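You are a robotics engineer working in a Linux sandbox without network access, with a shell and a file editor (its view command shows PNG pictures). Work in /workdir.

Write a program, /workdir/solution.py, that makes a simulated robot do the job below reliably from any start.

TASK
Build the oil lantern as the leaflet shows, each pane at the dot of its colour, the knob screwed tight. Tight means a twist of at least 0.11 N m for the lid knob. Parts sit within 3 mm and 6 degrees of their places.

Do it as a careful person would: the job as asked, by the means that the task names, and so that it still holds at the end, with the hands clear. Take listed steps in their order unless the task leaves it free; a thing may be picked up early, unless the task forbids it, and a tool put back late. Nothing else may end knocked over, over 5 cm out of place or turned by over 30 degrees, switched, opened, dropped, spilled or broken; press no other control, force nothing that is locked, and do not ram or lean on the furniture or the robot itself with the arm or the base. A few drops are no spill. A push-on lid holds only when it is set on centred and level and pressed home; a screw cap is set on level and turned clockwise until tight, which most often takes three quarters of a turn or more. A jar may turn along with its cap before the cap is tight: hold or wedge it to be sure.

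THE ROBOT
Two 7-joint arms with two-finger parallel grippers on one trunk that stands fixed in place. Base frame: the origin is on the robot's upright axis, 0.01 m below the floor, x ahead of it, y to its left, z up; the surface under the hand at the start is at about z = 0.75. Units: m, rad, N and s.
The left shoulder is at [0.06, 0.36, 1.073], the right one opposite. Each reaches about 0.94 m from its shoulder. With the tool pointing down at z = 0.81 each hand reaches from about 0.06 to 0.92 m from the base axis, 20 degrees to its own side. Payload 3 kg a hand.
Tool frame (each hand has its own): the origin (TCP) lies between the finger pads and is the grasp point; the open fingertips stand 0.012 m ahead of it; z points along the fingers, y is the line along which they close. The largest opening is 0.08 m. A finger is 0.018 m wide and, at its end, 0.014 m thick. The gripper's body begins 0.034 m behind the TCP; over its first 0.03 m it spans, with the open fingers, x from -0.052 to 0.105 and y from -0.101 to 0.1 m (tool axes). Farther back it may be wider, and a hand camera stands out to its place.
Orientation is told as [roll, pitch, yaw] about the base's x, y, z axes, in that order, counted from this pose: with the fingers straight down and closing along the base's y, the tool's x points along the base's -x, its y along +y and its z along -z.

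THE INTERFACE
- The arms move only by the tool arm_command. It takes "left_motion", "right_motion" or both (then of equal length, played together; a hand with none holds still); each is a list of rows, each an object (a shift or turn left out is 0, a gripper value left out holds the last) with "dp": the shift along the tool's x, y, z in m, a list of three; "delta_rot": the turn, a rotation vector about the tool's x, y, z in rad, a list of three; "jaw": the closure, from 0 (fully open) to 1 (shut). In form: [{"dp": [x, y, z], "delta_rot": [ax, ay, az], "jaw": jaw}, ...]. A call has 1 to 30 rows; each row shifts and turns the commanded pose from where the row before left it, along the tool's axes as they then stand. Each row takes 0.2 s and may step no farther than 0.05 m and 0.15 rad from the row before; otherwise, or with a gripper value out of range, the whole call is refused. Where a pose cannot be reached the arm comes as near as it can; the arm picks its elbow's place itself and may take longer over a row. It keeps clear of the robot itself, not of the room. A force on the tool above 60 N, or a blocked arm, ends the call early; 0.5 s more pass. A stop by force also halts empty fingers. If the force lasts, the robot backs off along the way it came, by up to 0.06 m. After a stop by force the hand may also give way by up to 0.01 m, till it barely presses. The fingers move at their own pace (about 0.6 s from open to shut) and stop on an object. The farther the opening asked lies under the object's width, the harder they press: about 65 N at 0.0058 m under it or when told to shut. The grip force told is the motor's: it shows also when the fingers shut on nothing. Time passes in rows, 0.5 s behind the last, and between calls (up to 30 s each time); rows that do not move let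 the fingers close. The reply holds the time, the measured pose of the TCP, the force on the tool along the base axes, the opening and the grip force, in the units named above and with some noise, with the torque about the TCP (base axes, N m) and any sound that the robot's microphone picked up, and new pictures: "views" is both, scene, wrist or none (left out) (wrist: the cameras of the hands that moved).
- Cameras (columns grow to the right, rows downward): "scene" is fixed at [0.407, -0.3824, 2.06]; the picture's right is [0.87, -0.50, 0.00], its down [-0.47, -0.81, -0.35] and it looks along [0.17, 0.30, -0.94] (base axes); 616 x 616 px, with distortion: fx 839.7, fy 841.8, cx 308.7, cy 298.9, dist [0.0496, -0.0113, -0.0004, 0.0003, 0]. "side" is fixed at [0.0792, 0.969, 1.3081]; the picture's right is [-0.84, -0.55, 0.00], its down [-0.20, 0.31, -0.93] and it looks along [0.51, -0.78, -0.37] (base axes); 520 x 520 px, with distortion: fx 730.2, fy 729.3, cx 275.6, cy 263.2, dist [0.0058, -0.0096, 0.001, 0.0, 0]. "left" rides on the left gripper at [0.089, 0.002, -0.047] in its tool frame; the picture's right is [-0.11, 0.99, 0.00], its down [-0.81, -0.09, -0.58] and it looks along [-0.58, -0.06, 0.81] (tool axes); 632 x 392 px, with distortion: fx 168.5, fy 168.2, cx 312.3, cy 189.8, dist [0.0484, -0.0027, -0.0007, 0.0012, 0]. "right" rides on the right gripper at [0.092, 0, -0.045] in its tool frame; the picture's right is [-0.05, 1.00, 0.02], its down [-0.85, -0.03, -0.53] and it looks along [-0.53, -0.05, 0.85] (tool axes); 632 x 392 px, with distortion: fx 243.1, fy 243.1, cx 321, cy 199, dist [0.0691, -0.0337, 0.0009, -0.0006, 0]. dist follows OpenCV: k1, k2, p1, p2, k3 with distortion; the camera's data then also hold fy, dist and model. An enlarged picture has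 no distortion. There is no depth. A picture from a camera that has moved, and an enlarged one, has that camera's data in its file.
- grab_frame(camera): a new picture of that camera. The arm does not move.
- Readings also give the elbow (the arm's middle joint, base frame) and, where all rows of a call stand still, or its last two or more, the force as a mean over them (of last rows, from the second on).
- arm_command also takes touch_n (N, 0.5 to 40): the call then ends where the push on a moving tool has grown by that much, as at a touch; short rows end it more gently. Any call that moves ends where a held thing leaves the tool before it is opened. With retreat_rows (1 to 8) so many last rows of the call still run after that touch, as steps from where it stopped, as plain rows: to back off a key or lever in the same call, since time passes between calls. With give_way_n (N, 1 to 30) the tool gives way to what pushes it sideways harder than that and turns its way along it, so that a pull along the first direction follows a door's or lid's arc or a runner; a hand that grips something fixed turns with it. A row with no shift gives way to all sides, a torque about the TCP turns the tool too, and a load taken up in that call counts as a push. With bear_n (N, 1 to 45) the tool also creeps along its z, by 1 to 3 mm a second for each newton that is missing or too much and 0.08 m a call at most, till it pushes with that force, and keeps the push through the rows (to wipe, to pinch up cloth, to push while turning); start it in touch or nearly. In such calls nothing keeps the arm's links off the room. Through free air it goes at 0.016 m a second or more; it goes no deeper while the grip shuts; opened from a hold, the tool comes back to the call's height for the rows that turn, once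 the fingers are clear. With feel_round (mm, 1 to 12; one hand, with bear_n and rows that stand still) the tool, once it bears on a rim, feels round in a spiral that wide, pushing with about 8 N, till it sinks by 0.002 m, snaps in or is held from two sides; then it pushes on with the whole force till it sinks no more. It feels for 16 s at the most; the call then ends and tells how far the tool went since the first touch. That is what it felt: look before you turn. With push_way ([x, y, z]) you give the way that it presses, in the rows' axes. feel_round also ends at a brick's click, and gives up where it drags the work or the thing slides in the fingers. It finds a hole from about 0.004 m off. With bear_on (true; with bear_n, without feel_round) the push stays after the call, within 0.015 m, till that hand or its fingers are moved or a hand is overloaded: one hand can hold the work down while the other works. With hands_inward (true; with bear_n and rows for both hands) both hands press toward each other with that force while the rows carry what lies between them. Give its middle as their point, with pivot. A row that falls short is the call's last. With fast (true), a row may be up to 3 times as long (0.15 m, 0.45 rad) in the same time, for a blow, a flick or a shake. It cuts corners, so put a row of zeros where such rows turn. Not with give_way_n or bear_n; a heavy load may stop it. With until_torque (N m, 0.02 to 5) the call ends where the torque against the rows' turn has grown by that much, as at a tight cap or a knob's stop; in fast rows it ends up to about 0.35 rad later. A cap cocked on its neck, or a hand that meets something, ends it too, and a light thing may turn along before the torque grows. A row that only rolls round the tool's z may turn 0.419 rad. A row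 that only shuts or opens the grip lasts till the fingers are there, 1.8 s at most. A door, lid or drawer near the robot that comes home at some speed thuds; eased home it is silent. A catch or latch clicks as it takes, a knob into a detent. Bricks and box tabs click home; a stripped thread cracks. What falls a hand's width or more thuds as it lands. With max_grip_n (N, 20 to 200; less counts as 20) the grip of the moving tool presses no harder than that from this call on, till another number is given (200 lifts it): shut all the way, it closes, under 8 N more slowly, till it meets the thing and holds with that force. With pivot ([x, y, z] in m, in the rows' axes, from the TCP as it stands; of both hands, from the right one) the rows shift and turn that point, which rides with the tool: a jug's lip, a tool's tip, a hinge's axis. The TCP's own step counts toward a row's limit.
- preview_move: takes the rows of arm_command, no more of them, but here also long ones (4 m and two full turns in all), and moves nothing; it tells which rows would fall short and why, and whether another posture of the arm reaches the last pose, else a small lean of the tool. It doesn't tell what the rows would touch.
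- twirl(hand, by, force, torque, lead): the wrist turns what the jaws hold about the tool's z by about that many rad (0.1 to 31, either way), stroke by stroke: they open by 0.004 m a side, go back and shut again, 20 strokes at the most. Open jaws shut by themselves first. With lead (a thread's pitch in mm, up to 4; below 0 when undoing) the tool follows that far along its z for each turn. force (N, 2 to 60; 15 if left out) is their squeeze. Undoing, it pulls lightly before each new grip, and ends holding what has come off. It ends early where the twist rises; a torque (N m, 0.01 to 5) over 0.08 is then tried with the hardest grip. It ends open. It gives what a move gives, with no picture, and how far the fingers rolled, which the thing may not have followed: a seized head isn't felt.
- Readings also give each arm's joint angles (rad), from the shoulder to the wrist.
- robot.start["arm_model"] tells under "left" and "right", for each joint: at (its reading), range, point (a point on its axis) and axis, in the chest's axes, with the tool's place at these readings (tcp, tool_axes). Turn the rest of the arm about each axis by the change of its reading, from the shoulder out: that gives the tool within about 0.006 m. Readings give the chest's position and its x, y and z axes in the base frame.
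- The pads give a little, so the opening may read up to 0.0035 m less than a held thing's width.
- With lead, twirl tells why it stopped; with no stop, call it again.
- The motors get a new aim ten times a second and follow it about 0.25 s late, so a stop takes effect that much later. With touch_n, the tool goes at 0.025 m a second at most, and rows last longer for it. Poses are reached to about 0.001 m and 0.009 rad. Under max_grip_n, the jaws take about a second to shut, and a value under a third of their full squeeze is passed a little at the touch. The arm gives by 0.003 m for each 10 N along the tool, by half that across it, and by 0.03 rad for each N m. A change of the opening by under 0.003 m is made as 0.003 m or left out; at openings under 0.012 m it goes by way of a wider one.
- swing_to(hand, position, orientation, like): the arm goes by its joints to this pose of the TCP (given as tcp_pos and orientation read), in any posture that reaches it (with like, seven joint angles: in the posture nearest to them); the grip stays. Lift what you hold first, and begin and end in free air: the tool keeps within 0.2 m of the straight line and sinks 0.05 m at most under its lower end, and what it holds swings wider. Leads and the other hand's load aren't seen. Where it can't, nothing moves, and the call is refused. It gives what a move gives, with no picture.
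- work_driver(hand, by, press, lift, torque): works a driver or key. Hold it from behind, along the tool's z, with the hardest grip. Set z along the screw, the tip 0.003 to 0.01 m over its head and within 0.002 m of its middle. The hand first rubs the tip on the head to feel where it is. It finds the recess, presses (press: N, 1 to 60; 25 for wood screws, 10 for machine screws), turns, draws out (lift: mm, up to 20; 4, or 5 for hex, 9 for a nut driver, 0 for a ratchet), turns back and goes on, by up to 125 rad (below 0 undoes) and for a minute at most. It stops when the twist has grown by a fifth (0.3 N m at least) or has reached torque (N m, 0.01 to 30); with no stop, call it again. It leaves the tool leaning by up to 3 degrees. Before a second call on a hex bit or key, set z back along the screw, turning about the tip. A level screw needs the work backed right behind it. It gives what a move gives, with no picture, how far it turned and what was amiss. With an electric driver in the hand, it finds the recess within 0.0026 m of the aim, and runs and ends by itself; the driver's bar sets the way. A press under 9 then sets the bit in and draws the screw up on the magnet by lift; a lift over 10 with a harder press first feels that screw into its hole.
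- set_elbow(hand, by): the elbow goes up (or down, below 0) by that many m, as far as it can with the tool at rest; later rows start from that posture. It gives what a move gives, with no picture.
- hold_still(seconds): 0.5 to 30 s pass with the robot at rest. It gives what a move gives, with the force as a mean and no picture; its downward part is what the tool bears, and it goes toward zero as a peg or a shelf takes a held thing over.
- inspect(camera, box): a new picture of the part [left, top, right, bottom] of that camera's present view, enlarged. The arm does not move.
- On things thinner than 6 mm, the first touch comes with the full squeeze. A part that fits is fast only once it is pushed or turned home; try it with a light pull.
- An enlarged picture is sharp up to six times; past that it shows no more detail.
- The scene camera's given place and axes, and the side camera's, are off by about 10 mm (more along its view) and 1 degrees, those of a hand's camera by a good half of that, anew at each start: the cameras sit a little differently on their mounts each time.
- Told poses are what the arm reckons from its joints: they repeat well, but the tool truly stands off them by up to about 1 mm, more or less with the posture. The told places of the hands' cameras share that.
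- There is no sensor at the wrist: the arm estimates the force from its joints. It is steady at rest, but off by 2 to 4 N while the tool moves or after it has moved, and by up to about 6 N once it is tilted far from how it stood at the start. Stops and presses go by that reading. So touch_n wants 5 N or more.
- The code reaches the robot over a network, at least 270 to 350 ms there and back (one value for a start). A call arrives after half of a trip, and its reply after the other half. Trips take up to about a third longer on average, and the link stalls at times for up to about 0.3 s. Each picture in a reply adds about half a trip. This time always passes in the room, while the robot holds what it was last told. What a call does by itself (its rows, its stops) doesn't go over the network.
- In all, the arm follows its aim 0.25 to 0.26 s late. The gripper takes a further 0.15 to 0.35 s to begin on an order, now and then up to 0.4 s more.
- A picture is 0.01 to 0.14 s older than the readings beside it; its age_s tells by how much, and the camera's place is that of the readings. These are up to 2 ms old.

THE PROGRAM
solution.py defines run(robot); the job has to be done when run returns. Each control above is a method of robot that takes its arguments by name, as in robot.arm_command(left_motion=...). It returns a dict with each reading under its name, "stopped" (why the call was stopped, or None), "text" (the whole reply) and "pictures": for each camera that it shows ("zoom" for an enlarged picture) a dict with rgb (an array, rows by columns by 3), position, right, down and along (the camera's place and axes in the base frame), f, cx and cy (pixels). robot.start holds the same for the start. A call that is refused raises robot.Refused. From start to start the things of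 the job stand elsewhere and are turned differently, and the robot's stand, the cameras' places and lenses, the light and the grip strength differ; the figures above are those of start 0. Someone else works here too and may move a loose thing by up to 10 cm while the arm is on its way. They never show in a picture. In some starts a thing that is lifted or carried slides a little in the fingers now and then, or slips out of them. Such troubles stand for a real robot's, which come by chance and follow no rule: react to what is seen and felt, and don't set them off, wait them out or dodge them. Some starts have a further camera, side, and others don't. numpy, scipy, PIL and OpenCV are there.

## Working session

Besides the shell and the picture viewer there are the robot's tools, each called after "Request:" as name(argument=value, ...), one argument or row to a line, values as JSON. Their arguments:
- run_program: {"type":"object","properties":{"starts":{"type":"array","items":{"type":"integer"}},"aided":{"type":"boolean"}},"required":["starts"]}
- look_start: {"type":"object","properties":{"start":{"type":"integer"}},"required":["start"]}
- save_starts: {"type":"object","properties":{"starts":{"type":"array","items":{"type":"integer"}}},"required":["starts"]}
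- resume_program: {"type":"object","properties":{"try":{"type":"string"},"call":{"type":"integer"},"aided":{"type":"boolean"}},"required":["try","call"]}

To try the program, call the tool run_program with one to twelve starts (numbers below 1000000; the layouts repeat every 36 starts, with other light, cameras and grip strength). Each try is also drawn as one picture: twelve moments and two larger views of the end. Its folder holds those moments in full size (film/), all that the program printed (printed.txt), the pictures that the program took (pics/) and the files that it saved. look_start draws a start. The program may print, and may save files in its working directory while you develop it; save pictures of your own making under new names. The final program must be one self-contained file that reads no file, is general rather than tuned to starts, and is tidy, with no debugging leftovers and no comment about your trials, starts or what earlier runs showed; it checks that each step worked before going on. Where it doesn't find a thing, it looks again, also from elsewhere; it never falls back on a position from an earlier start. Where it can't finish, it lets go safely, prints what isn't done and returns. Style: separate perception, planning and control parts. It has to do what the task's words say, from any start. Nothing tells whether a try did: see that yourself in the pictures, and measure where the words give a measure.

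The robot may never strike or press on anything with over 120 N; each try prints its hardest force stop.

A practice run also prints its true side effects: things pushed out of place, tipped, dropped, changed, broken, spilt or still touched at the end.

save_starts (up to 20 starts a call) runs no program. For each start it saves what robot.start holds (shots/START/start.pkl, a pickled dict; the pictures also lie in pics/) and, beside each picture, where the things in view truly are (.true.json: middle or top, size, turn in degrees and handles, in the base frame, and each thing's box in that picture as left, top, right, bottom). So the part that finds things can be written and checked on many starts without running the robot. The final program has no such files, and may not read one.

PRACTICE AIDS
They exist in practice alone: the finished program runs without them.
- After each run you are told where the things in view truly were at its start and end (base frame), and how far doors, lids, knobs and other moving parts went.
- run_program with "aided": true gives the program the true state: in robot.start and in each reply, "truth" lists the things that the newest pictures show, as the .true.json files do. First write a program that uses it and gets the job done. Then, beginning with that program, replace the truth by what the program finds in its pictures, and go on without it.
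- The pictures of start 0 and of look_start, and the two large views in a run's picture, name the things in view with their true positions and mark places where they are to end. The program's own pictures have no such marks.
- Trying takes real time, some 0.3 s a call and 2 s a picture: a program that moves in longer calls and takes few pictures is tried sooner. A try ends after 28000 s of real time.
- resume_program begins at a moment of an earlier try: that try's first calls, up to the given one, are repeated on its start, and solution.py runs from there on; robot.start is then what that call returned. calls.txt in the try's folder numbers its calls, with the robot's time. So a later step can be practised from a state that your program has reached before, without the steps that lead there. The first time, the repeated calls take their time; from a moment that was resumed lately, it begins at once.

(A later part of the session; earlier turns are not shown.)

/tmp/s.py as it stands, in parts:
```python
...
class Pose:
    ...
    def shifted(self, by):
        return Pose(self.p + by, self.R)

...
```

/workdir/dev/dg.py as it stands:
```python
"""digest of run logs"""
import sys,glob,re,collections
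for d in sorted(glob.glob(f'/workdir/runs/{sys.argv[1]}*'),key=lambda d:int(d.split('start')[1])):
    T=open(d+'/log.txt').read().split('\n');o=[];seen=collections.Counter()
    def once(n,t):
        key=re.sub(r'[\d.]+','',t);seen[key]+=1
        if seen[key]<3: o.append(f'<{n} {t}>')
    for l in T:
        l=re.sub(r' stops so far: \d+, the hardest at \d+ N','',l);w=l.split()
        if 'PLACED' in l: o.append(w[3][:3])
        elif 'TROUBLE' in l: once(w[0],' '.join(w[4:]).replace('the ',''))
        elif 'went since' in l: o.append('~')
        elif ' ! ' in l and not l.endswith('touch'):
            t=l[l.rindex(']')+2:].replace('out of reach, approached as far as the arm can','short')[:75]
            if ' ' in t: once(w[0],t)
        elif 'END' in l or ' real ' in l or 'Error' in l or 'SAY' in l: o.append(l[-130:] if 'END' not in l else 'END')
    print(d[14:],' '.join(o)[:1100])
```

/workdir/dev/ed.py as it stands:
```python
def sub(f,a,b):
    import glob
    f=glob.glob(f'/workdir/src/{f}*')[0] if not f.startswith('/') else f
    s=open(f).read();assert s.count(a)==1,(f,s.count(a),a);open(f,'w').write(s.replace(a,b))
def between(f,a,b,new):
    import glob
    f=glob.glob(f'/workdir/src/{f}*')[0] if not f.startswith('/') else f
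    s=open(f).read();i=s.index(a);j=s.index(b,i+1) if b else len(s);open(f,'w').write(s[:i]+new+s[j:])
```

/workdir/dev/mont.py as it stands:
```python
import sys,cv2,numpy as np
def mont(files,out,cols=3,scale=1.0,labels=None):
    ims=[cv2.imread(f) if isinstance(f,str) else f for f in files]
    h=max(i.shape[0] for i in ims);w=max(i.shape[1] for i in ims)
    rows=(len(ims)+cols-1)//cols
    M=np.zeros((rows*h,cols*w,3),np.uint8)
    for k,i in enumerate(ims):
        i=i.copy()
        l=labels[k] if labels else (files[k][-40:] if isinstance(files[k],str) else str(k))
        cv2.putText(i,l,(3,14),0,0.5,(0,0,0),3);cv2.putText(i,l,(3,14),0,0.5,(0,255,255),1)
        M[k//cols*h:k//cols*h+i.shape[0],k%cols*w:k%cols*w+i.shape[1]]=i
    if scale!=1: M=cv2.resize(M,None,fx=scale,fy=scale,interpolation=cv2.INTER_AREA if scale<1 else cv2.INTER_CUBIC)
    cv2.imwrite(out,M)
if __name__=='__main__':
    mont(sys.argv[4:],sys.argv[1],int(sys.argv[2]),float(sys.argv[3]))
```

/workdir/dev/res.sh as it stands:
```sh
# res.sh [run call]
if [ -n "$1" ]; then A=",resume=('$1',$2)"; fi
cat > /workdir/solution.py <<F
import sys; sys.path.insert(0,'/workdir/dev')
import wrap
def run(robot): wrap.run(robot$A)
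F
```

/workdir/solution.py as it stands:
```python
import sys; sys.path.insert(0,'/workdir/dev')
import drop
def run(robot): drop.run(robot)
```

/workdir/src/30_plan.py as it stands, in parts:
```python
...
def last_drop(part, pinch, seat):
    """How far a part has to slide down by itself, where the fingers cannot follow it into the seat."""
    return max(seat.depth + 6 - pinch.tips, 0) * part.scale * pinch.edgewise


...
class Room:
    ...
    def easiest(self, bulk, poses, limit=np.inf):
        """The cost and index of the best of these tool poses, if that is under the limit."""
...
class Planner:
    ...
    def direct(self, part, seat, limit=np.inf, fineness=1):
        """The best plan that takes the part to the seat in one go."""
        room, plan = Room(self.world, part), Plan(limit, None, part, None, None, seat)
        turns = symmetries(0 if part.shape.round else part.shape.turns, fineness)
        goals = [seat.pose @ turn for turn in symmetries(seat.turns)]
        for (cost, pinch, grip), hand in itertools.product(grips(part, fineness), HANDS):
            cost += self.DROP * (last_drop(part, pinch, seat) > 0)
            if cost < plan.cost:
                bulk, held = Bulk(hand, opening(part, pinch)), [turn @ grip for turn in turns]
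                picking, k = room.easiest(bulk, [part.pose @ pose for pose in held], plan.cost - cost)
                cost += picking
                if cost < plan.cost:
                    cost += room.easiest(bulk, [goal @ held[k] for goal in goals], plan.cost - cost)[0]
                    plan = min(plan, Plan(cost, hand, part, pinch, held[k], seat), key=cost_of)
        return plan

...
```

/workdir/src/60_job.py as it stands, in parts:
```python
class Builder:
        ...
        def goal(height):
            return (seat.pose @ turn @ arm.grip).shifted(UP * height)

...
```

```bash
cd /workdir && python3 dev/dg.py 030 | cut -c1-200 | head -150
```

```text
030_start1 dis cup <154 0.048 heard: thud> <154 DROP candle> <218 candle is not to be seen> <276 candle is not to be seen> <333 FAILED ['candle']> pos <378 0.0307 heard: thud> <378 DROP post> <450 pos
030_start3 dis <132 0.0563 heard: thud> <132 DROP cup> <199 cup is not to be seen> <255 cup is not to be seen> <312 FAILED ['cup']> ~ pos <363 0.0306 heard: thud> <363 DROP post> <441 post is not to b
030_start14 dis cup <165 0.0459 heard: thud> <165 DROP candle> can pos <234 0.0303 heard: thud> <234 DROP post> ~ pos pos <314 DROP post> pos <371 no hand can bring post to its place> <371 no hand can
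030_start15 dis <129 0.056 heard: thud> <129 DROP cup> cup can pos <226 0.0305 heard: thud> <226 DROP post> pos pos <295 DROP post> pos <335 no hand can bring post to its place> <335 no hand can bring
030_start16 dis cup can pos <213 0.0307 heard: thud> <213 DROP post> pos pos <288 0.0307 heard: thud> <288 DROP post> pos <330 no hand can bring post to its place> <330 no hand can bring post to its p
030_start17 dis cup <151 0.0456 heard: thud> <151 DROP candle> can pos <229 0.03 heard: thud> <229 DROP post> pos pos <340 DROP post> <438 post is not to be seen> <509 post is not to be seen> <581 FAI
030_start18 <106 0.034 heard: thud> <106 DROP knob> <133 knob is not where it was> dis cup can pos <273 0.0301 heard: thud> <273 DROP post> pos pos <371 DROP post> <452 post is not to be seen> <523 po
030_start19 dis cup can ~ ~ ~ <215 post does not go in> ~ pos <252 0.0318 heard: thud> <252 DROP post> <328 post is not to be seen> <398 post is not to be seen> <398 FAILED ['post']> pos pos pos <499 
```

```bash
cd /workdir/dev && python3 - <<'E'
from ed import *
sub('30','''            cost += self.DROP * (last_drop(part, pinch, seat) > 0)
            if cost < plan.cost:''','''            drop = last_drop(part, pinch, seat)
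            cost += self.DROP * (drop > 0)
            if cost < plan.cost:''')
sub('30','''                    cost += room.easiest(bulk, [goal @ held[k] for goal in goals], plan.cost - cost)[0]
''','''                    ends = [goal.shifted(UP * drop) @ held[k] for goal in goals]
                    cost += room.easiest(bulk, ends, plan.cost - cost)[0]
''')
E
python3 plansim.py '029_start0' '030_start1?' ; ls ../runs/029_start12/snap | sort -n | tail -3; tail -5 ../runs/029_start12/log.txt; ls ../runs/029_start2/snap | sort -n | tail -3; ls ../runs/029_start8/snap | sort -n | tail -3
```

```text
029_start0 yel:R3 pur:R4 blu:R13/23e>rack blu:R3 red:R18/38e>rack gre:R24/15e 6
030_start14 can:L4/23 4
030_start15 yel:R3 gre:R8/15>rack 3
030_start16 can:L3/15 kno:R4/15 4
030_start17 blu:L3 pur:R3 gre:L3 4
030_start18 kno:R5/23>able cup:L3/22 blu:R3* 9
030_start19 cup:L3 pos:L2/15 pos:L3/15 pur:R3 yel:R3 gre:L3 4
538.pkl
561.pkl
584.pkl
AttributeError: 'Arm' object has no attribute 'force'

593  1123    elbow [-0.1111, -0.2851, 1.341]
593  1123 END
593  1123 real 1177 cpu 80
549.pkl
573.pkl
600.pkl
540.pkl
563.pkl
592.pkl
```

```bash
cd /workdir && sh dev/res.sh && cat dev/lib.py dev/lg.sh dev/ov.sh && df -h . | tail -1 && du -sh runs
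```

```text
import sys,pickle,glob,time,json; sys.path.insert(0,'/workdir/dev')
for f in sorted(glob.glob('/workdir/src/*.py')): exec(compile(open(f).read(),f,'exec'))
from mont import mont
np.set_printoptions(precision=3,suppress=True,linewidth=170)
def overlay(v,parts,others=(),crop=None,col=(0,255,0),r=6):
    im=v.rgb[...,::-1].copy();U=[]
    for p in parts:
        U.append(v.project(seen_edges(v,p,others)[0]))
    U=np.vstack(U) if U else np.zeros((0,2))
    if crop and len(U):
        c=(U.min(0)+U.max(0))/2;h=np.ptp(U,axis=0).max()*0.65;k=crop/2/h
        A=np.array([[k,0,crop/2-k*c[0]],[0,k,crop/2-k*c[1]]]);im=cv2.warpAffine(im,A,(crop,crop),flags=cv2.INTER_CUBIC);U=U@A[:,:2].T+A[:,2]
    for u in U: cv2.circle(im,tuple(int(a) for a in np.round(u*8)),r,col,-1,cv2.LINE_AA,3)
    return im
def shot(s):
    S=pickle.load(open(f'/workdir/shots/{s}/start.pkl','rb'))
    T=json.load(open(glob.glob(f'/workdir/shots/{s}/pics/*scene.true.json')[0]))
    return S,(T if isinstance(T,list) else T.get('things',T))
SHOTS=list(range(20))+[36,40,72]
def load4(path):
    C={h:Pose(*c) for h,c in pickle.load(open('/workdir/dev/cal4.pkl','rb')).items()};V={}
    for n,k,r,t in pickle.load(open(path,'rb')):
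        if n in('inspect','grab_frame'):
            p=list(r['pictures'].values())[0];v=View(p,camera_pose(p)@C.get(k['camera'],Pose()));v.truth=r.get('truth');v.camera=k['camera'];V.setdefault(t,[]).append(v)
    return V
def genfit(views,model,x0,sig,Ls=(4,3,2,1.5,1,0.7,0.5,0.5),others=()):
    """model(x)->Part"""
    x0=np.array(x0,float)+np.random.default_rng(0).random(len(x0))*0.01;x=x0.copy();sig=np.array(sig,float)
    def pts(p,v):
        E=p.shape.edges(p.pose.local(v.pose.p)/p.scale);return p.point(E[:,:3]),E[:,3:]@p.pose.R.T
    for L in Ls:
        J=[];r=[];p=model(x);Q=[model(x+1e-5*e) for e in np.eye(len(x))]
        for v in views:
            P,T=pts(p,v);n,off=edge_offsets(v,P,T,L*MM);ok=np.isfinite(off)&v.shows(P,5)
            for o in (p,*others,*v.fingers): ok&=~o.hides(P,v.pose.p)
            J.append(np.array([((pts(q,v)[0]-P)*n).sum(1)/1e-5 for q in Q]).T[ok]/MM);r.append(off[ok]/MM)
        J=np.vstack(J);r=np.concatenate(r);dx=np.zeros(len(x))
        for s in np.geomspace(L/2,max(L/8,0.12),8):
            w=1/(1+((r-J@dx)/s)**2)**2/0.3**2
            dx=np.linalg.solve(J.T@(J*w[:,None])+np.diag(1/sig**2),J.T@(w*r)-(x-x0)/sig**2)
        x+=dx
    print(x,'n',len(r),'med',np.median(abs(r)).round(3),'support',[round(support(v,model(x),others),2) for v in views]);return model(x)
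def tri(vs,px):
    A=0;b=0
    for v,u in zip(vs,px):
        d=v.rays([u])[0];M=np.eye(3)-np.outer(d,d);A=A+M;b=b+M@v.pose.p
    return np.linalg.solve(A,b)/MM
def named(name): return globals()[(name if 'rack' in name else name.split()[-1]).upper().replace(' ','_')]
def rec(run,k):
    kind,view,(name,pose,scale,seat,ns),others,r,extra,te=pickle.load(open(glob.glob(f'/workdir/runs/{run}')[0]+f'/ov/{k}.pkl','rb'))
    return namedtuple('R','kind view part others result extra te')(kind,view,Part(name,named(name),pose,scale,Seat(None,0,0) if seat else None),[Part(n,named(n),p,s) for n,p,s in others],r,extra,te)
def bundle(groups,shape,x0,sig,Ls=(2,1.5,1,0.7,0.5,0.5,0.4)):
    """groups: (views, pose, scale, freedom) ; shape(x)->Shape"""
    x0=np.array(x0,float)+np.random.default_rng(0).random(len(x0))*0.01;x=x0.copy();n=len(x);G=len(groups);S=np.zeros((G,6));sig=np.r_[sig,np.ones(6*G)]
    def part(g,sh): v,p,sc,F=groups[g];t=F@S[g];return Part('p',sh,p.turned(t[3:]).shifted(t[:3]),sc)
    def pts(p,v):
        E=p.shape.edges(p.pose.local(v.pose.p)/p.scale);return p.point(E[:,:3]),E[:,3:]@p.pose.R.T
    for L in Ls:
        J=[];r=[];sh=shape(x);Q=[shape(x+1e-5*e) for e in np.eye(n)]
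        for g in range(G):
            p=part(g,sh)
            for v in groups[g][0]:
                P,T=pts(p,v);a,off=edge_offsets(v,P,T,L*MM);ok=np.isfinite(off)&v.shows(P,5)
                for o in (p,*v.fingers,*getattr(v,'others',())): ok&=~o.hides(P,v.pose.p)
                j=np.zeros((len(P),n+6*G));j[:,:n]=np.array([((pts(part(g,q),v)[0]-P)*a).sum(1)/1e-5 for q in Q]).T
                j[:,n+6*g:n+6*g+6]=np.c_[a,np.cross(P-p.pose.p,a)]@groups[g][3];J.append(j[ok]/MM);r.append(off[ok]/MM)
        J=np.vstack(J);r=np.concatenate(r);dx=np.zeros(n+6*G)
        for s in np.geomspace(L/2,max(L/6,0.15),8):
            w=1/(1+((r-J@dx)/s)**2)**2/0.4**2
            dx=np.linalg.solve(J.T@(J*w[:,None])+np.diag(1/sig**2),J.T@(w*r)-np.r_[x-x0,S.ravel()]/sig**2)
        x+=dx[:n];S+=dx[n:].reshape(G,6)
    P=[part(g,shape(x)) for g in range(G)]
    print(x.round(2),'med',np.median(abs(r)).round(3),'support',[float(round(support(v,p,getattr(v,'others',())),2)) for g,p in zip(groups,P) for v in g[0]],[((g[3]@s)[:3]/MM).round(1).tolist() for g,s in zip(groups,S)])
    return [overlay(v,[p],getattr(v,'others',()),crop=420) for g,p in zip(groups,P) for v in g[0]]
# lg.sh run from to [width]
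awk -v a=$2 -v b=$3 '$1>=a && $1<=b' /workdir/runs/$1/log.txt | grep -v -e '---' | sed -E 's/ +/ /g; s/\[ /[/g; s/ [0-9.]+s$//; s/stopped in row//; s/the (left|right) tool went since the first touch/went/' | cut -d' ' -f1-40 | cut -c1-${4:-120}
# usage: ov.sh run cols scale n...
d=$(ls -d /workdir/runs/*$1 | tail -1); c=$2; s=$3; shift 3
cd $d/ov; python /workdir/dev/mont.py /workdir/view/a.png $c $s $(for n in "$@"; do echo $n.jpg; done)
/dev/vda        252G   15G   68G  18% /
13G	runs
```

Request:
run_program(
  starts=[0,14,15,17,18,19],
  aided=true,
)

```text
start 0: the program ran to its end; ended at 1570 s after 925 calls; force stops 0; side effects: none; picture: runs/031_start0/film.png
truly, at the start (base frame, m): grooved post middle [0.596, 0.243, 0.809], turned 159.0 degrees; grooved post middle [0.597, 0.194, 0.809], turned -118.0 degrees; grooved post middle [0.643, 0.244, 0.809], turned 6.0 degrees; grooved post middle [0.644, 0.195, 0.809], turned -63.0 degrees; grooved post middle [0.69, 0.245, 0.809], turned -175.0 degrees; grooved post middle [0.691, 0.196, 0.809], turned -135.0 degrees; red pane middle [0.917, -0.084, 0.794], turned -81.0 degrees; orange pane middle [0.751, -0.111, 0.794], turned 99.0 degrees; yellow pane middle [0.784, -0.106, 0.794], turned 99.0 degrees; green pane middle [0.851, -0.095, 0.794], turned 99.0 degrees; blue pane middle [0.884, -0.089, 0.794], turned 99.0 degrees; purple pane middle [0.817, -0.1, 0.794], turned -81.0 degrees; drip dish middle [0.826, -0.271, 0.757], turned -64.0 degrees; candle cup middle [0.767, 0.184, 0.761], turned 99.0 degrees; votive candle middle [0.732, 0.353, 0.766], turned -106.0 degrees; lantern crown middle [0.7, -0.326, 0.755], turned -17.0 degrees
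truly, at the end (base frame, m): grooved post middle [0.665, 0.064, 0.806], turned 165.0 degrees; grooved post middle [0.681, 0.008, 0.806], turned -134.0 degrees; grooved post middle [0.737, -0.006, 0.806], turned 46.0 degrees; grooved post middle [0.705, 0.106, 0.806], turned -134.0 degrees; grooved post middle [0.778, 0.035, 0.806], turned -134.0 degrees; grooved post middle [0.762, 0.091, 0.806], turned 166.0 degrees; red pane middle [0.673, 0.036, 0.805], turned -74.0 degrees; orange pane middle [0.709, 0.001, 0.805], turned -14.0 degrees; yellow pane middle [0.757, 0.015, 0.805], turned 46.0 degrees; green pane middle [0.77, 0.064, 0.805], turned 106.0 degrees; blue pane middle [0.734, 0.098, 0.805], turned 166.0 degrees; purple pane middle [0.685, 0.085, 0.805], turned -133.0 degrees; drip dish middle [0.722, 0.049, 0.768], turned 148.0 degrees; candle cup middle [0.723, 0.05, 0.776], turned -20.0 degrees; votive candle middle [0.724, 0.049, 0.785], turned -120.0 degrees; lantern crown middle [0.721, 0.05, 0.851], turned 46.0 degrees

start 14: the program ran to its end; ended at 1804 s after 1033 calls; force stops 0; side effects: none; picture: runs/031_start14/film.png
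truly, at the start (base frame, m): grooved post middle [0.619, 0.062, 0.8], turned 105.0 degrees; grooved post middle [0.603, 0.015, 0.8], turned 91.0 degrees; grooved post middle [0.663, 0.047, 0.8], turned -106.0 degrees; grooved post middle [0.648, 0.001, 0.8], turned -131.0 degrees; grooved post middle [0.708, 0.032, 0.8], turned 73.0 degrees; grooved post middle [0.692, -0.014, 0.8], turned 44.0 degrees; red pane middle [0.583, -0.318, 0.784], turned -92.0 degrees; orange pane middle [0.616, -0.319, 0.784], turned 88.0 degrees; yellow pane middle [0.549, -0.316, 0.784], turned 88.0 degrees; green pane middle [0.65, -0.32, 0.784], turned -92.0 degrees; blue pane middle [0.684, -0.322, 0.784], turned 88.0 degrees; purple pane middle [0.717, -0.323, 0.784], turned 88.0 degrees; drip dish middle [0.822, -0.095, 0.748], turned 142.0 degrees; candle cup middle [0.501, -0.158, 0.751], turned 109.0 degrees; votive candle middle [0.858, 0.113, 0.757], turned -70.0 degrees; lantern crown middle [0.548, -0.476, 0.745], turned -68.0 degrees
truly, at the end (base frame, m): grooved post middle [0.749, -0.231, 0.796], turned 59.0 degrees; grooved post middle [0.78, -0.181, 0.796], turned 118.0 degrees; grooved post middle [0.694, -0.129, 0.796], turned -121.0 degrees; grooved post middle [0.752, -0.13, 0.796], turned -61.0 degrees; grooved post middle [0.663, -0.179, 0.796], turned -61.0 degrees; grooved post middle [0.691, -0.23, 0.796], turned -1.0 degrees; red pane middle [0.678, -0.154, 0.795], turned -121.0 degrees; orange pane middle [0.677, -0.204, 0.795], turned 120.0 degrees; yellow pane middle [0.721, -0.23, 0.795], turned 0.0 degrees; green pane middle [0.765, -0.206, 0.795], turned -121.0 degrees; blue pane middle [0.766, -0.155, 0.795], turned 119.0 degrees; purple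 pane middle [0.722, -0.13, 0.795], turned 0.0 degrees; drip dish middle [0.721, -0.18, 0.759], turned 126.0 degrees; candle cup middle [0.72, -0.181, 0.766], turned 48.0 degrees; votive candle middle [0.721, -0.18, 0.775], turned -86.0 degrees; lantern crown middle [0.721, -0.18, 0.842], turned 59.0 degrees

start 15: the program ran to its end; ended at 2005 s after 1140 calls; force stops 0; side effects: none; picture: runs/031_start15/film.png
truly, at the start (base frame, m): grooved post middle [0.655, 0.312, 0.802], turned -9.0 degrees; grooved post middle [0.666, 0.264, 0.802], turned 174.0 degrees; grooved post middle [0.701, 0.323, 0.802], turned 20.0 degrees; grooved post middle [0.712, 0.275, 0.802], turned -179.0 degrees; grooved post middle [0.747, 0.334, 0.802], turned -130.0 degrees; grooved post middle [0.758, 0.285, 0.802], turned -152.0 degrees; red pane middle [0.775, -0.104, 0.786], turned 79.0 degrees; orange pane middle [0.708, -0.09, 0.786], turned 79.0 degrees; yellow pane middle [0.742, -0.097, 0.786], turned -101.0 degrees; green pane middle [0.842, -0.118, 0.786], turned 79.0 degrees; blue pane middle [0.675, -0.083, 0.786], turned -101.0 degrees; purple pane middle [0.809, -0.111, 0.786], turned 79.0 degrees; drip dish middle [0.626, 0.378, 0.749], turned 70.0 degrees; candle cup middle [0.799, 0.194, 0.752], turned 11.0 degrees; votive candle middle [0.497, 0.161, 0.758], turned -9.0 degrees; lantern crown middle [0.679, -0.299, 0.746], turned -27.0 degrees
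truly, at the end (base frame, m): grooved post middle [0.768, 0.105, 0.798], turned -120.0 degrees; grooved post middle [0.739, 0.054, 0.798], turned 60.0 degrees; grooved post middle [0.678, 0.156, 0.798], turned 0.0 degrees; grooved post middle [0.65, 0.104, 0.798], turned -60.0 degrees; grooved post middle [0.738, 0.156, 0.798], turned -59.0 degrees; grooved post middle [0.68, 0.053, 0.798], turned -121.0 degrees; red pane middle [0.665, 0.078, 0.797], turned 120.0 degrees; orange pane middle [0.71, 0.053, 0.797], turned 1.0 degrees; yellow pane middle [0.753, 0.079, 0.797], turned -120.0 degrees; green pane middle [0.753, 0.13, 0.797], turned 120.0 degrees; blue pane middle [0.709, 0.156, 0.797], turned 0.0 degrees; purple pane middle [0.664, 0.13, 0.797], turned 60.0 degrees; drip dish middle [0.709, 0.105, 0.76], turned 44.0 degrees; candle cup middle [0.709, 0.105, 0.768], turned -49.0 degrees; votive candle middle [0.709, 0.105, 0.777], turned -23.0 degrees; lantern crown middle [0.708, 0.105, 0.844], turned 121.0 degrees

start 17: the program ran to its end; ended at 1983 s after 1130 calls; force stops 0; side effects: none; picture: runs/031_start17/film.png
truly, at the start (base frame, m): grooved post middle [0.668, 0.301, 0.802], turned -129.0 degrees; grooved post middle [0.668, 0.253, 0.802], turned 130.0 degrees; grooved post middle [0.714, 0.302, 0.802], turned 139.0 degrees; grooved post middle [0.715, 0.254, 0.802], turned 159.0 degrees; grooved post middle [0.76, 0.302, 0.802], turned -83.0 degrees; grooved post middle [0.761, 0.254, 0.802], turned -161.0 degrees; red pane middle [0.754, -0.123, 0.786], turned -65.0 degrees; orange pane middle [0.724, -0.137, 0.786], turned 115.0 degrees; yellow pane middle [0.784, -0.109, 0.786], turned 115.0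 degrees; green pane middle [0.694, -0.151, 0.786], turned 115.0 degrees; blue pane middle [0.633, -0.179, 0.786], turned -65.0 degrees; purple pane middle [0.663, -0.165, 0.786], turned 115.0 degrees; drip dish middle [0.736, -0.246, 0.75], turned 145.0 degrees; candle cup middle [0.586, 0.142, 0.754], turned -162.0 degrees; votive candle middle [0.486, 0.286, 0.759], turned 73.0 degrees; lantern crown middle [0.554, -0.25, 0.748], turned -83.0 degrees
truly, at the end (base frame, m): grooved post middle [0.75, 0.067, 0.798], turned -131.0 degrees; grooved post middle [0.731, 0.121, 0.798], turned 49.0 degrees; grooved post middle [0.712, 0.023, 0.798], turned 48.0 degrees; grooved post middle [0.675, 0.132, 0.798], turned 109.0 degrees; grooved post middle [0.655, 0.035, 0.798], turned -11.0 degrees; grooved post middle [0.637, 0.089, 0.798], turned -71.0 degrees; red pane middle [0.646, 0.061, 0.797], turned -71.0 degrees; orange pane middle [0.684, 0.029, 0.797], turned -11.0 degrees; yellow pane middle [0.731, 0.045, 0.797], turned 49.0 degrees; green pane middle [0.74, 0.093, 0.797], turned 109.0 degrees; blue pane middle [0.703, 0.126, 0.797], turned -11.0 degrees; purple pane middle [0.656, 0.11, 0.797], turned 49.0 degrees; drip dish middle [0.693, 0.077, 0.761], turned 120.0 degrees; candle cup middle [0.692, 0.078, 0.769], turned -174.0 degrees; votive candle middle [0.692, 0.078, 0.777], turned 77.0 degrees; lantern crown middle [0.694, 0.077, 0.843], turned -11.0 degrees

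start 18: the program ran to its end; ended at 1959 s after 1131 calls; force stops 0; side effects: none; picture: runs/031_start18/film.png
truly, at the start (base frame, m): grooved post middle [0.607, 0.132, 0.79], turned -5.0 degrees; grooved post middle [0.636, 0.093, 0.79], turned -109.0 degrees; grooved post middle [0.645, 0.16, 0.79], turned -21.0 degrees; grooved post middle [0.674, 0.121, 0.79], turned 175.0 degrees; grooved post middle [0.682, 0.187, 0.79], turned 120.0 degrees; grooved post middle [0.711, 0.148, 0.79], turned 22.0 degrees; red pane middle [0.754, -0.197, 0.774], turned 87.0 degrees; orange pane middle [0.687, -0.193, 0.774], turned -93.0 degrees; yellow pane middle [0.721, -0.195, 0.774], turned 87.0 degrees; green pane middle [0.654, -0.191, 0.774], turned 87.0 degrees; blue pane middle [0.821, -0.2, 0.774], turned 87.0 degrees; purple pane middle [0.788, -0.198, 0.774], turned -93.0 degrees; drip dish middle [0.778, -0.401, 0.738], turned -43.0 degrees; candle cup middle [0.85, 0.063, 0.741], turned -117.0 degrees; votive candle middle [0.516, 0.091, 0.747], turned -29.0 degrees; lantern crown middle [0.491, -0.363, 0.735], turned -89.0 degrees
truly, at the end (base frame, m): grooved post middle [0.717, -0.074, 0.786], turned 86.0 degrees; grooved post middle [0.721, -0.017, 0.786], turned -94.0 degrees; grooved post middle [0.665, -0.099, 0.786], turned -94.0 degrees; grooved post middle [0.617, -0.067, 0.786], turned 86.0 degrees; grooved post middle [0.674, 0.016, 0.786], turned 86.0 degrees; grooved post middle [0.621, -0.009, 0.786], turned 145.0 degrees; red pane middle [0.619, -0.038, 0.785], turned 87.0 degrees; orange pane middle [0.641, -0.083, 0.785], turned -34.0 degrees; yellow pane middle [0.691, -0.086, 0.785], turned 25.0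 degrees; green pane middle [0.719, -0.045, 0.785], turned 86.0 degrees; blue pane middle [0.697, 0.0, 0.785], turned 146.0 degrees; purple pane middle [0.646, 0.003, 0.785], turned -154.0 degrees; drip dish middle [0.669, -0.042, 0.749], turned 117.0 degrees; candle cup middle [0.669, -0.043, 0.756], turned 133.0 degrees; votive candle middle [0.668, -0.042, 0.765], turned -138.0 degrees; lantern crown middle [0.669, -0.042, 0.831], turned 26.0 degrees

start 19: the program ran to its end; ended at 1585 s after 835 calls; force stops 0; side effects: none; picture: runs/031_start19/film.png
truly, at the start (base frame, m): grooved post middle [0.662, 0.279, 0.811], turned -116.0 degrees; grooved post middle [0.653, 0.227, 0.811], turned -23.0 degrees; grooved post middle [0.712, 0.271, 0.811], turned -112.0 degrees; grooved post middle [0.703, 0.218, 0.811], turned 162.0 degrees; grooved post middle [0.762, 0.263, 0.811], turned 119.0 degrees; grooved post middle [0.753, 0.211, 0.811], turned 178.0 degrees; red pane middle [0.745, -0.171, 0.794], turned 84.0 degrees; orange pane middle [0.818, -0.179, 0.794], turned -96.0 degrees; yellow pane middle [0.709, -0.167, 0.794], turned 84.0 degrees; green pane middle [0.636, -0.159, 0.794], turned 84.0 degrees; blue pane middle [0.782, -0.175, 0.794], turned -96.0 degrees; purple pane middle [0.673, -0.163, 0.794], turned 84.0 degrees; drip dish middle [0.546, 0.188, 0.755], turned -57.0 degrees; candle cup middle [0.841, 0.255, 0.759], turned 93.0 degrees; votive candle middle [0.804, -0.274, 0.764], turned 119.0 degrees; lantern crown middle [0.65, -0.316, 0.752], turned -94.0 degrees
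truly, at the end (base frame, m): grooved post middle [0.768, 0.038, 0.807], turned 180.0 degrees; grooved post middle [0.767, -0.071, 0.807], turned -61.0 degrees; grooved post middle [0.705, 0.039, 0.807], turned -120.0 degrees; grooved post middle [0.673, -0.016, 0.807], turned 180.0 degrees; grooved post middle [0.799, -0.016, 0.807], turned -120.0 degrees; grooved post middle [0.704, -0.07, 0.807], turned -120.0 degrees; red pane middle [0.688, -0.043, 0.806], turned 120.0 degrees; orange pane middle [0.736, -0.07, 0.806], turned 179.0 degrees; yellow pane middle [0.783, -0.043, 0.806], turned 60.0 degrees; green pane middle [0.784, 0.011, 0.806], turned 120.0 degrees; blue pane middle [0.737, 0.039, 0.806], turned 179.0 degrees; purple pane middle [0.689, 0.012, 0.806], turned 60.0 degrees; drip dish middle [0.735, -0.016, 0.767], turned -117.0 degrees; candle cup middle [0.736, -0.015, 0.775], turned -178.0 degrees; votive candle middle [0.736, -0.016, 0.785], turned -1.0 degrees; lantern crown middle [0.736, -0.016, 0.857], turned -61.0 degrees
```

```bash
cd /workdir && python3 dev/dg.py 031; for s in 0 14; do grep -a -n "wring" runs/031_start$s/log.txt | cut -c1-260 | head -30; done
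```

```text
031_start0 dis cup can pos pos pos pos pos pos ora yel pur blu blu red red <513 base is not where it was> cro <553 bowl is not where it was> <586 bowl is not where it was> <656 bowl is not to be seen> <725 bowl is not to be seen> 924  1560 SAY give up the bowl is not to be seen END 925  1570 real 1467 cpu 128
031_start14 dis cup can pos pos ~ pos pos ~ pos pos pur yel blu gre red ora cro bow lid ~ <605 knob is not where it was> <0.18 0.15 0.24 0.21 0.23 0.25 0.29 0.35 0.33 0.25 0.17 0.18 0.22 0.31 0.24 0.27 0.17 768 1372 TROUBLE advance right hand falls short> <896 lid is not where it was> END 1033  1804 real 4126 cpu 87
031_start15 dis cup can ~ pos pos pos ~ pos pos ~ pos blu ora red pur yel gre gre cro bow lid kno <701 grip missed knob> <702 left hand falls short> <0.13 0.34 0.19 0.3 0.15 0.23 0.3 0.27 0.16 0.17 0.16 0.3 0.16 0.2 0.24 0.14 0.26 857 1543 TROUBLE advance left hand falls short> <0.21 0.24 0.28 0.23 0.08 0.19 0.19 0.16 0.21 0.17 0.09 0.23 0.32 0.16 0.25 0.17 0.08 982 1748 TROUBLE advance left hand falls short> END 1140  2004 real 4982 cpu 93
031_start17 dis <121 cup is not where it was> cup can pos ~ pos pos pos pos pos yel red ora blu pur gre cro bow lid kno <0.07 0.13 -0.01 0.02 0.0 0.03 0.06 0.11 0.08 0.1 0.06 0.08 -0.04 -0.11 0.01 -0.04 -0.03 742 1349 TROUBLE advance left hand falls short> <869 lid is not where it was> <-0.13 -0.01 -0.1 -0.01 -0.02 -0.06 -0.04 -0.09 -0.07 -0.01 -0.07 -0.14 -0.07 -0.14 -0.12 -0.03 -0.04 1001 1773 TROUBLE advance left hand falls short> END 1130  1983 real 5230 cpu 98
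031_start18 kno <129 0.035 stopped in row 2 (right hand): the held thing left the tool; the comm> <129 dish is not where it was> dis cup can pos pos pos pos pos pos gre ora yel red pur <511 blue pane is not where it was> cro bow lid kno <775 lid is not where it was> lid <932 lid is not where it was> END 1131  1959 real 4322 cpu 118
031_start19 dis cup can ~ ~ ~ <225 post does not go in> ~ pos ~ pos pos pos pos pos pos ora blu red pur yel gre cro bow lid kno END 835  1584 real 2401 cpu 113
514:617  1144    wring 2.3 {} [ 0.721 -0.179  0.937] -0.01
515:0.02 0.03 0.02 -0.03 -0.1 -0.02 -0.02 -0.01 -0.04 0.0 -0.01 -0.08 -0.04 -0.08 -0.07 -0.07 0.0 -0.01 0.06 0.13 638  1168    wring -3.5 {} [ 0.721 -0.18   0.937] -0.08
520:645  1181    wring 4.6 {'bear_n': 15} [ 0.72  -0.18   0.896] -0.19
521:648  1188    wring -4.6 {} [ 0.719 -0.18   0.893] -0.02
526:655  1200    wring 4.6 {'bear_n': 15} [ 0.721 -0.181  0.894] -0.08
527:658  1206    wring -4.6 {} [ 0.72  -0.181  0.89 ] -0.01
532:665  1218    wring 4.6 {'bear_n': 15} [ 0.72  -0.181  0.891] -0.05
533:668  1224    wring -4.6 {} [ 0.721 -0.182  0.886] -0.15
538:675  1235    wring 4.6 {'bear_n': 15} [ 0.721 -0.183  0.889] -0.13
539:678  1242    wring -4.6 {} [ 0.723 -0.183  0.887] -0.07
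544:685  1254    wring 4.6 {'bear_n': 15} [ 0.722 -0.183  0.888] -0.09
545:688  1261    wring -4.6 {} [ 0.723 -0.183  0.886] -0.06
550:695  1273    wring 4.6 {'bear_n': 15} [ 0.726 -0.182  0.889] 0.18
551:698  1279    wring -4.6 {} [ 0.726 -0.182  0.885] 0.05
556:705  1291    wring 4.6 {'bear_n': 15} [ 0.721 -0.182  0.888] 0.12
557:708  1297    wring -4.6 {} [ 0.722 -0.183  0.886] 0.04
562:715  1307    wring 2.3 {'bear_n': 24} [ 0.721 -0.183  0.888] 0.1
563:0.09 0.14 0.12 0.14 0.16 0.07 0.0 0.07 0.12 0.19 0.18 0.05 0.12 0.15 0.16 0.16 0.1 0.11 0.11 0.15 738  1335    wring -3.5 {} [ 0.723 -0.182  0.885] 0.08
568:745  1345    wring 2.3 {'bear_n': 30} [ 0.722 -0.183  0.888] 0.2
574:773  1383    wring 2.3 {} [ 0.723 -0.183  0.934] 0.01
575:-0.02 -0.06 -0.14 -0.01 0.01 0.05 0.02 0.02 -0.05 0.01 -0.09 -0.13 -0.11 -0.01 0.05 0.01 -0.01 -0.04 -0.06 0.0 794  1407    wring -3.5 {} [ 0.723 -0.182  0.935] -0.04
580:801  1420    wring 4.6 {'bear_n': 15} [ 0.723 -0.182  0.892] 0.09
581:804  1427    wring -4.6 {} [ 0.723 -0.181  0.889] 0.02
586:811  1438    wring 4.6 {'bear_n': 15} [ 0.723 -0.181  0.89 ] 0.11
587:814  1445    wring -4.6 {} [ 0.724 -0.181  0.885] 0.05
592:821  1457    wring 4.6 {'bear_n': 15} [ 0.723 -0.181  0.888] 0.2
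593:824  1463    wring -4.6 {} [ 0.724 -0.18   0.885] -0.02
598:831  1475    wring 4.6 {'bear_n': 15} [ 0.724 -0.18   0.888] 0.13
599:834  1482    wring -4.6 {} [ 0.725 -0.178  0.886] 0.18
604:841  1495    wring 4.6 {'bear_n': 15} [ 0.723 -0.178  0.888] 0.08
```

```bash
cd /workdir && sed -n '490,640p' runs/031_start14/log.txt | sed -E 's/ +/ /g; s/\[ /[/g; s/ [0-9.]+s$//' | cut -c1-200
```

```text
588 1077 reached [0.4 0.9 0.1] [0.1 0.2 -0.1]
589 1079 shut knob 22.3
592 1085 #233 see base 0.83 d[0.2 0.4 0. ] r[-0. 0. -0.]
593 1085 #234 see lid 0.85 d[0.1 -0.3 -0.2] r[-0.1 0.1 0. ]
594 1085 #235 held knob 0.88 d[-0.1 -0.4 -0.5] r[-0. -0. 0.1]
595 1089 reached [0.2 0.1 -0.3] [0.3 -0.2 0.3]
596 1089 #236 see base 0.78 d[-0. -0.3 0. ] r[-0. 0. 0.]
597 1089 #237 see lid 0.86 d[0.1 0.1 -0. ] r[0. 0. -0.]
598 1089 #238 held knob 0.89 d[0. -0.2 0. ] r[0. -0. 0.]
599 1092 settle [0.4 0.2 -0.5] [0.2 -0.1 0.3]
600 1094 ! right [0.7232, -0.1792, 0.9009] [-0.5, -1.2, 2.7] 0.0226 stopped in row 8 (right hand): touch
600 1094 touched [0.3 0. 7.6] [0.2 -0.1 0.3]
601 1111 ! right [0.7233, -0.1763, 0.8971] [-3.7, -4.4, 9.8] 0.0226 the right tool went since the first touch: [-0.0005, 0.0026, -0.0036]
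604 1115 #239 see base 0.80 d[0. 0.1 0. ] r[-0. 0. -0.]
605 1115 #240 see knob 0.27 d[-0.1 1.1 0.1] r[0. -0. -0.]
605 1115 TROUBLE put the knob is not where it was
605 1115 ---
611 1129 #241 side knob 0.77 d[-1.3 0.7 1.1] r[0.1 -0.4 0. ]
611 1129 #242 side knob 0.77 d[-1.3 0.7 1.1] r[0.1 -0.4 0. ]
611 1129 #243 side knob 0.77 d[-1.3 0.7 1.1] r[0.1 -0.4 0. ]
611 1129 ROUND knob True True [0.721 -0.179 0.881] 0 [0.77]
614 1141 elbow [0.298, -0.3369, 1.2949]
615 1141 #244 see base 0.90 d[0.1 0.1 -0.1] r[0. -0. -0.]
616 1141 #245 see lid 0.90 d[-1.8 0.1 -0.2] r[0.2 -0.3 3.3]
617 1144 wring 2.3 {} [0.721 -0.179 0.937] -0.01
0.02 0.03 0.02 -0.03 -0.1 -0.02 -0.02 -0.01 -0.04 0.0 -0.01 -0.08 -0.04 -0.08 -0.07 -0.07 0.0 -0.01 0.06 0.13 638 1168 wring -3.5 {} [0.721 -0.18 0.937] -0.08
639 1168 #246 see lid 0.91 d[-0.1 -0.2 0. ] r[0.1 -0.1 -0. ]
640 1168 #247 see knob 0.83 d[1.8 -0.5 -0.1] r[-0. 0.1 0. ]
641 1172 reached [-0.2 -0.6 -0.2] [-0.3 -0.2 0.1]
642 1174 shut knob 22.3
645 1181 wring 4.6 {'bear_n': 15} [0.72 -0.18 0.896] -0.19
648 1188 wring -4.6 {} [0.719 -0.18 0.893] -0.02
649 1188 #248 see lid 0.92 d[0.1 -0.7 0.2] r[0. 0.1 -0.1]
650 1188 #249 see knob 0.90 d[0.5 0. -0.5] r[-0. -0. -0.]
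651 1190 reached [-0.4 -0.7 -2.5] [-0.3 0.1 0.1]
652 1192 shut knob 22.2
655 1200 wring 4.6 {'bear_n': 15} [0.721 -0.181 0.894] -0.08
658 1206 wring -4.6 {} [0.72 -0.181 0.89 ] -0.01
659 1206 #250 see lid 0.91 d[0.1 -1.2 -0. ] r[-0. 0.2 0.2]
660 1206 #251 see knob 0.88 d[-0.2 0. -0.7] r[-0. -0. 0.]
661 1208 reached [0.3 -0.4 -4.2] [-0.4 -0.1 0.1]
662 1210 shut knob 22.3
665 1218 wring 4.6 {'bear_n': 15} [0.72 -0.181 0.891] -0.05
668 1224 wring -4.6 {} [0.721 -0.182 0.886] -0.15
669 1224 #252 see lid 0.87 d[0.1 -1.1 0.1] r[-0. 0.2 2.7]
670 1224 #253 see knob 0.87 d[0.2 -0.1 -0.6] r[0. -0.1 0. ]
671 1226 reached [-0.2 -0.9 -5.5] [-0.3 -0.1 0.1]
672 1228 shut knob 23.2
675 1235 wring 4.6 {'bear_n': 15} [0.721 -0.183 0.889] -0.13
678 1242 wring -4.6 {} [0.723 -0.183 0.887] -0.07
679 1242 #254 see lid 0.91 d[0.9 -0.6 0.2] r[-0.1 -0. 6.8]
680 1242 #255 see knob 0.83 d[0.2 -0.5 -0.7] r[-0. -0. -0.]
681 1245 reached [0.2 0.2 -8.2] [-0.1 -0. 0.4]
682 1246 shut knob 23.0
685 1254 wring 4.6 {'bear_n': 15} [0.722 -0.183 0.888] -0.09
688 1261 wring -4.6 {} [0.723 -0.183 0.886] -0.06
689 1261 #256 see lid 0.89 d[3.4 0.3 0.4] r[-0.2 -0. -15.3]
690 1261 #257 see knob 0.90 d[-0.4 0.9 0. ] r[-0. 0. 0.]
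691 1263 reached [-0.5 -0.3 -7.7] [-0.3 0.1 0.1]
692 1265 shut knob 23.4
695 1273 wring 4.6 {'bear_n': 15} [0.726 -0.182 0.889] 0.18
698 1279 wring -4.6 {} [0.726 -0.182 0.885] 0.05
699 1279 #258 see lid 0.86 d[-3.9 -0.7 -0.2] r[0. -0.1 -5.9]
700 1279 #259 see knob 0.87 d[-0.3 -0.2 -0.5] r[0.1 -0. -0. ]
701 1282 reached [0.1 -0.3 -8.4] [-0.1 -0.2 0.3]
702 1283 shut knob 22.5
705 1291 wring 4.6 {'bear_n': 15} [0.721 -0.182 0.888] 0.12
708 1297 wring -4.6 {} [0.722 -0.183 0.886] 0.04
709 1297 #260 see lid 0.89 d[-0. 0. 0.] r[0. 0.2 -9. ]
710 1297 #261 see knob 0.89 d[0.1 0. -0.2] r[0. -0. 0.]
711 1300 reached [0.1 -0.9 -6.9] [-0.1 -0.2 0.4]
712 1301 shut knob 23.4
715 1307 wring 2.3 {'bear_n': 24} [0.721 -0.183 0.888] 0.1
0.09 0.14 0.12 0.14 0.16 0.07 0.0 0.07 0.12 0.19 0.18 0.05 0.12 0.15 0.16 0.16 0.1 0.11 0.11 0.15 738 1335 wring -3.5 {} [0.723 -0.182 0.885] 0.08
739 1335 #262 see lid 0.91 d[1.3 -0. -0.1] r[-0. 0.1 0.2]
740 1335 #263 see knob 0.90 d[-0.1 0.1 -0.3] r[0. -0. -0.]
741 1338 reached [-0.1 0. -8.6] [-0.2 0.1 0.3]
742 1339 shut knob 22.5
745 1345 wring 2.3 {'bear_n': 30} [0.722 -0.183 0.888] 0.2
0.18 0.27 0.21 0.17 0.15 0.24 0.21 0.23 0.25 0.29 0.35 0.33 0.25 0.17 0.18 0.22 0.31 0.24 0.27 0.17 768 1372 TROUBLE advance the right hand falls short
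768 1372 ---
770 1380 elbow [0.303, -0.343, 1.2909]
771 1380 #264 see base 0.84 d[0.8 -0.5 -0. ] r[0. -0. -0.4]
772 1380 #265 see lid 0.90 d[0.1 2.2 -0.3] r[0.1 -0.3 11.5]
773 1383 wring 2.3 {} [0.723 -0.183 0.934] 0.01
-0.02 -0.06 -0.14 -0.01 0.01 0.05 0.02 0.02 -0.05 0.01 -0.09 -0.13 -0.11 -0.01 0.05 0.01 -0.01 -0.04 -0.06 0.0 794 1407 wring -3.5 {} [0.723 -0.182 0.935] -0.04
795 1407 #266 see lid 0.90 d[0. 0. -0.3] r[0.1 -0.2 -0. ]
796 1407 #267 see knob 0.83 d[-0.3 -0.2 0.1] r[-0. 0.1 0. ]
797 1411 reached [0.2 0.7 -0.3] [0. 0.1 0.1]
798 1412 shut knob 22.3
801 1420 wring 4.6 {'bear_n': 15} [0.723 -0.182 0.892] 0.09
804 1427 wring -4.6 {} [0.723 -0.181 0.889] 0.02
805 1427 #268 see lid 0.93 d[-0.5 -0.1 0.3] r[0. 0.2 9.8]
806 1427 #269 see knob 0.89 d[0.6 0.2 0.3] r[-0. 0. -0.]
807 1429 reached [-0.3 0.5 -2.8] [0.2 0. 0.2]
808 1431 shut knob 22.3
811 1438 wring 4.6 {'bear_n': 15} [0.723 -0.181 0.89 ] 0.11
814 1445 wring -4.6 {} [0.724 -0.181 0.885] 0.05
815 1445 #270 see lid 0.91 d[-0.7 0.3 -0. ] r[-0. 0.1 6.2]
816 1445 #271 see knob 0.89 d[-0.1 -0.2 -0.2] r[-0. 0. -0.]
817 1448 reached [0.7 0.5 -5.8] [-0. 0.1 0.4]
818 1449 shut knob 22.9
821 1457 wring 4.6 {'bear_n': 15} [0.723 -0.181 0.888] 0.2
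824 1463 wring -4.6 {} [0.724 -0.18 0.885] -0.02
825 1463 #272 see lid 0.90 d[1.5 1.5 0. ] r[-0.1 0.1 -15.2]
826 1463 #273 see knob 0.88 d[-0. 0.1 0.1] r[0. -0. 0.]
827 1466 reached [0.5 0.5 -7.1] [0.1 0.1 0.4]
828 1468 shut knob 23.2
831 1475 wring 4.6 {'bear_n': 15} [0.724 -0.18 0.888] 0.13
834 1482 wring -4.6 {} [0.725 -0.178 0.886] 0.18
835 1482 #274 see lid 0.92 d[-1.1 0.9 0. ] r[0. 0.1 -14.7]
836 1482 #275 see knob 0.88 d[-0. 0.3 -0.1] r[0. -0.1 -0. ]
837 1486 reached [1. 1.1 -7.3] [0. -0.1 0.2]
838 1487 shut knob 22.9
841 1495 wring 4.6 {'bear_n': 15} [0.723 -0.178 0.888] 0.08
844 1501 wring -4.6 {} [0.725 -0.177 0.886] 0.09
845 1501 #276 see lid 0.87 d[-1. 1.4 0.1] r[-0.1 0.1 -11.9]
846 1501 #277 see knob 0.88 d[0.2 0. 0.2] r[0.1 -0.1 0. ]
847 1504 reached [0.6 0.7 -6.5] [0.1 0.1 0.3]
848 1505 shut knob 23.4
851 1513 wring 4.6 {'bear_n': 15} [0.722 -0.177 0.888] 0.15
854 1519 wring -4.6 {} [0.724 -0.174 0.887] 0.0
855 1519 #278 see lid 0.28 d[-0.9 2. 0. ] r[0. -0.1 -8.6]
856 1519 #279 see knob 0.23 d[1. 2. 0.] r[0. 0. 0.]
857 1522 reached [-0.1 1.3 -6.8] [0.2 -0.1 0.6]
858 1523 shut knob 23.0
861 1531 wring 4.6 {'bear_n': 15} [0.722 -0.176 0.888] -0.06
864 1537 wring -4.6 {} [0.723 -0.176 0.887] -0.15
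865 1537 #280 see lid 0.67 d[6.4 2.7 0. ] r[0.1 0.1 2.3]
866 1537 #281 see knob 0.90 d[-0.4 0.1 0.5] r[-0. 0. 0.]
867 1539 ! right [0.7226, -0.1765, 0.8869] [0.2, -1.6, 1.1] 0.0367 stopped in row 1 (right hand): touch
867 1539 touched [-5.3 -1.6 -8.1] [0. 0. 0.9]
868 1541 shut knob 23.4
871 1547 wring 2.3 {'bear_n': 24} [0.724 -0.177 0.888] 0.25
0.33 0.24 0.18 0.26 0.24 0.26 0.23 0.18 0.17 0.22 0.19 0.2 0.19 0.18 0.16 0.12 0.21 0.22 0.18 0.23 895 1572 #282 see base 0.80 d[0.3 0.8 0. ] r[0. 0. -0.3]
896 1572 #283 see lid 0.17 d[-0.6 -4.7 0.1] r[0. 0. 2.2]
896 1572 TROUBLE advance the lid is not where it was
896 1572 ---
902 1588 #284 side lid 0.49 d[-1.4 0.1 0.3] r[0.1 -0.1 -0.3]
902 1588 #285 side lid 0.49 d[-1.4 0.1 0.3] r[0.1 -0.1 -0.3]
902 1588 #286 side lid 0.49 d[-1.4 0.1 0.3] r[0.1 -0.1 -0.3]
902 1588 ROUND lid True True [0.721 -0.179 0.853] 0 [0.49]
905 1600 elbow [0.302, -0.3441, 1.2918]
906 1600 #287 see base 0.85 d[0.2 -0. -0. ] r[0. -0. -0.1]
907 1600 #288 see lid 0.91 d[-0.5 -0.5 -0.4] r[0.2 -0.2 -15.6]
908 1603 wring 2.3 {} [0.721 -0.178 0.935] -0.13
-0.1 -0.04 0.0 0.01 0.04 0.08 0.08 0.17 0.17 0.08 -0.02 0.03 0.09 0.07 -0.03 0.09 0.03 0.01 0.01 0.06 929 1627 wring -3.5 {} [0.722 -0.178 0.934] 0.03
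930 1627 #289 see lid 0.92 d[-0.2 -0.4 -0.2] r[0.1 -0. -0. ]
931 1627 #290 see knob 0.85 d[0.2 0.1 -0. ] r[0. 0.1 0. ]
932 1631 reached [0.1 -0.5 -0.8] [0.1 0.1 0.1]
933 1633 shut knob 22.0
```

```bash
cd /workdir && grep -n -A45 "def tighten" dev/src_022/60*.py | head -80; grep -n -A22 "def bearing_down\|def wring" dev/src_022/40*.py | head -60
```

```text
169:    def tighten(self):
170-        """Screws the knob down. Pressing on it keeps the lid from turning along."""
171-        knob, pinch = self.world.knob, PINCHES[KNOB][0]
172-        arm = self.body.nearest(knob.pose.p)
173-        width = opening(knob, pinch)
174-
175-        def start():
176-            pose = tool_pose(knob.point(UP * (pinch.tips + 1)) + 12 * MM * UP)
177-            return pose.turned(UP * (self.STROKE / 2 - roll(arm.hand, pose)))
178-
179-        def twist(**options):
180-            return np.mean([arm.wring(0.06, **options) for _ in range(20)])
181-
182-        self.body.go(arm, start().shifted(40 * MM * UP), width)
183-        self.scout.locate(arm.camera, self.world.lid, np.pi)
184-        arm.settle(start().shifted(20 * MM * UP), MM)
185-        arm.wring(self.STROKE / 2)
186-        idle = twist()
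187-        self.body.go(arm, start().shifted(20 * MM * UP))
188-        for press in self.PRESSES:
189-            self.scout.sees(arm.camera, self.world.lid, 4 * MM, np.pi)
190-            self.scout.sees(arm.camera, knob, 2 * MM)
191-            arm.settle(start(), 0.6 * MM)
192-            arm.shut(knob, pinch)
193-            with arm.bearing_down(press):
194-                arm.wring(self.STROKE if press < 30 else self.STROKE / 2, bear_n=press)
195-                self.tight = press >= 30 and twist(bear_n=press) - idle > self.TWIST
196-            arm.open(width)
197-            if self.tight:
198-                return
199-            arm.wring(roll(arm.hand, arm.aim) - self.STROKE / 2)
200-        raise Trouble("the knob does not get tight")
201-
202-
203-def run(robot):
204-    Builder(robot).build()
96:    def bearing_down(self, force):
97-        """For a while, presses the tool straight down where it stands."""
98-        place = self.pose.p
99-        shift = -CREEP * force * unit(level(place - shoulder(self.hand)))
100-        for _ in range(2):
101-            self.command([{"dp": (shift @ self.aim.R / 4).tolist()}] * 4 + [{}], bear_n=force)
102-            self.aim, shift = self.aim.shifted(shift), level(place - self.pose.p)
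103-        self.aim = self.aim.shifted(-UP * SINKING * force)
104-        try:
105-            yield
106-        finally:
107-            self.follow([Pose(level(place) + UP * self.pose.p[2], self.aim.R)], step=4 * MM)
108-
109:    def wring(self, angle, **options):
110-        """Rolls the tool clockwise; tells the torque that is read against that."""
111-        count = int(abs(angle) / 0.4) + 1
112-        self.aim = self.aim @ Pose(R=rot(UP * angle))
113-        self.command([{"delta_rot": [0, 0, angle / count]}] * count, **options)
114-        return self.torque[2]
115-
116-    def open(self, width):
117-        self.held = None
118-        self.command([{"jaw": 1 - min(width / FULL_OPENING, 1)}])
119-
120-    def shut(self, part, pinch):
121-        """Grips the part, and makes sure that something of its width is between the pads."""
122-        self.command([{"jaw": 1}], max_grip_n=pinch.force)
123-        if not -3.5 * MM < self.width - pinch.width * part.scale < 1.5 * MM or self.width < MM:
124-            self.open(opening(part, pinch))
125-            raise Trouble(f"the grip missed the {part.name}")
126-
127-    def hold(self, part, pinch):
128-        self.shut(part, pinch)
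129-        self.held, self.pinch, self.grip = part, pinch, part.pose.inverse() @ self.pose
130-
```

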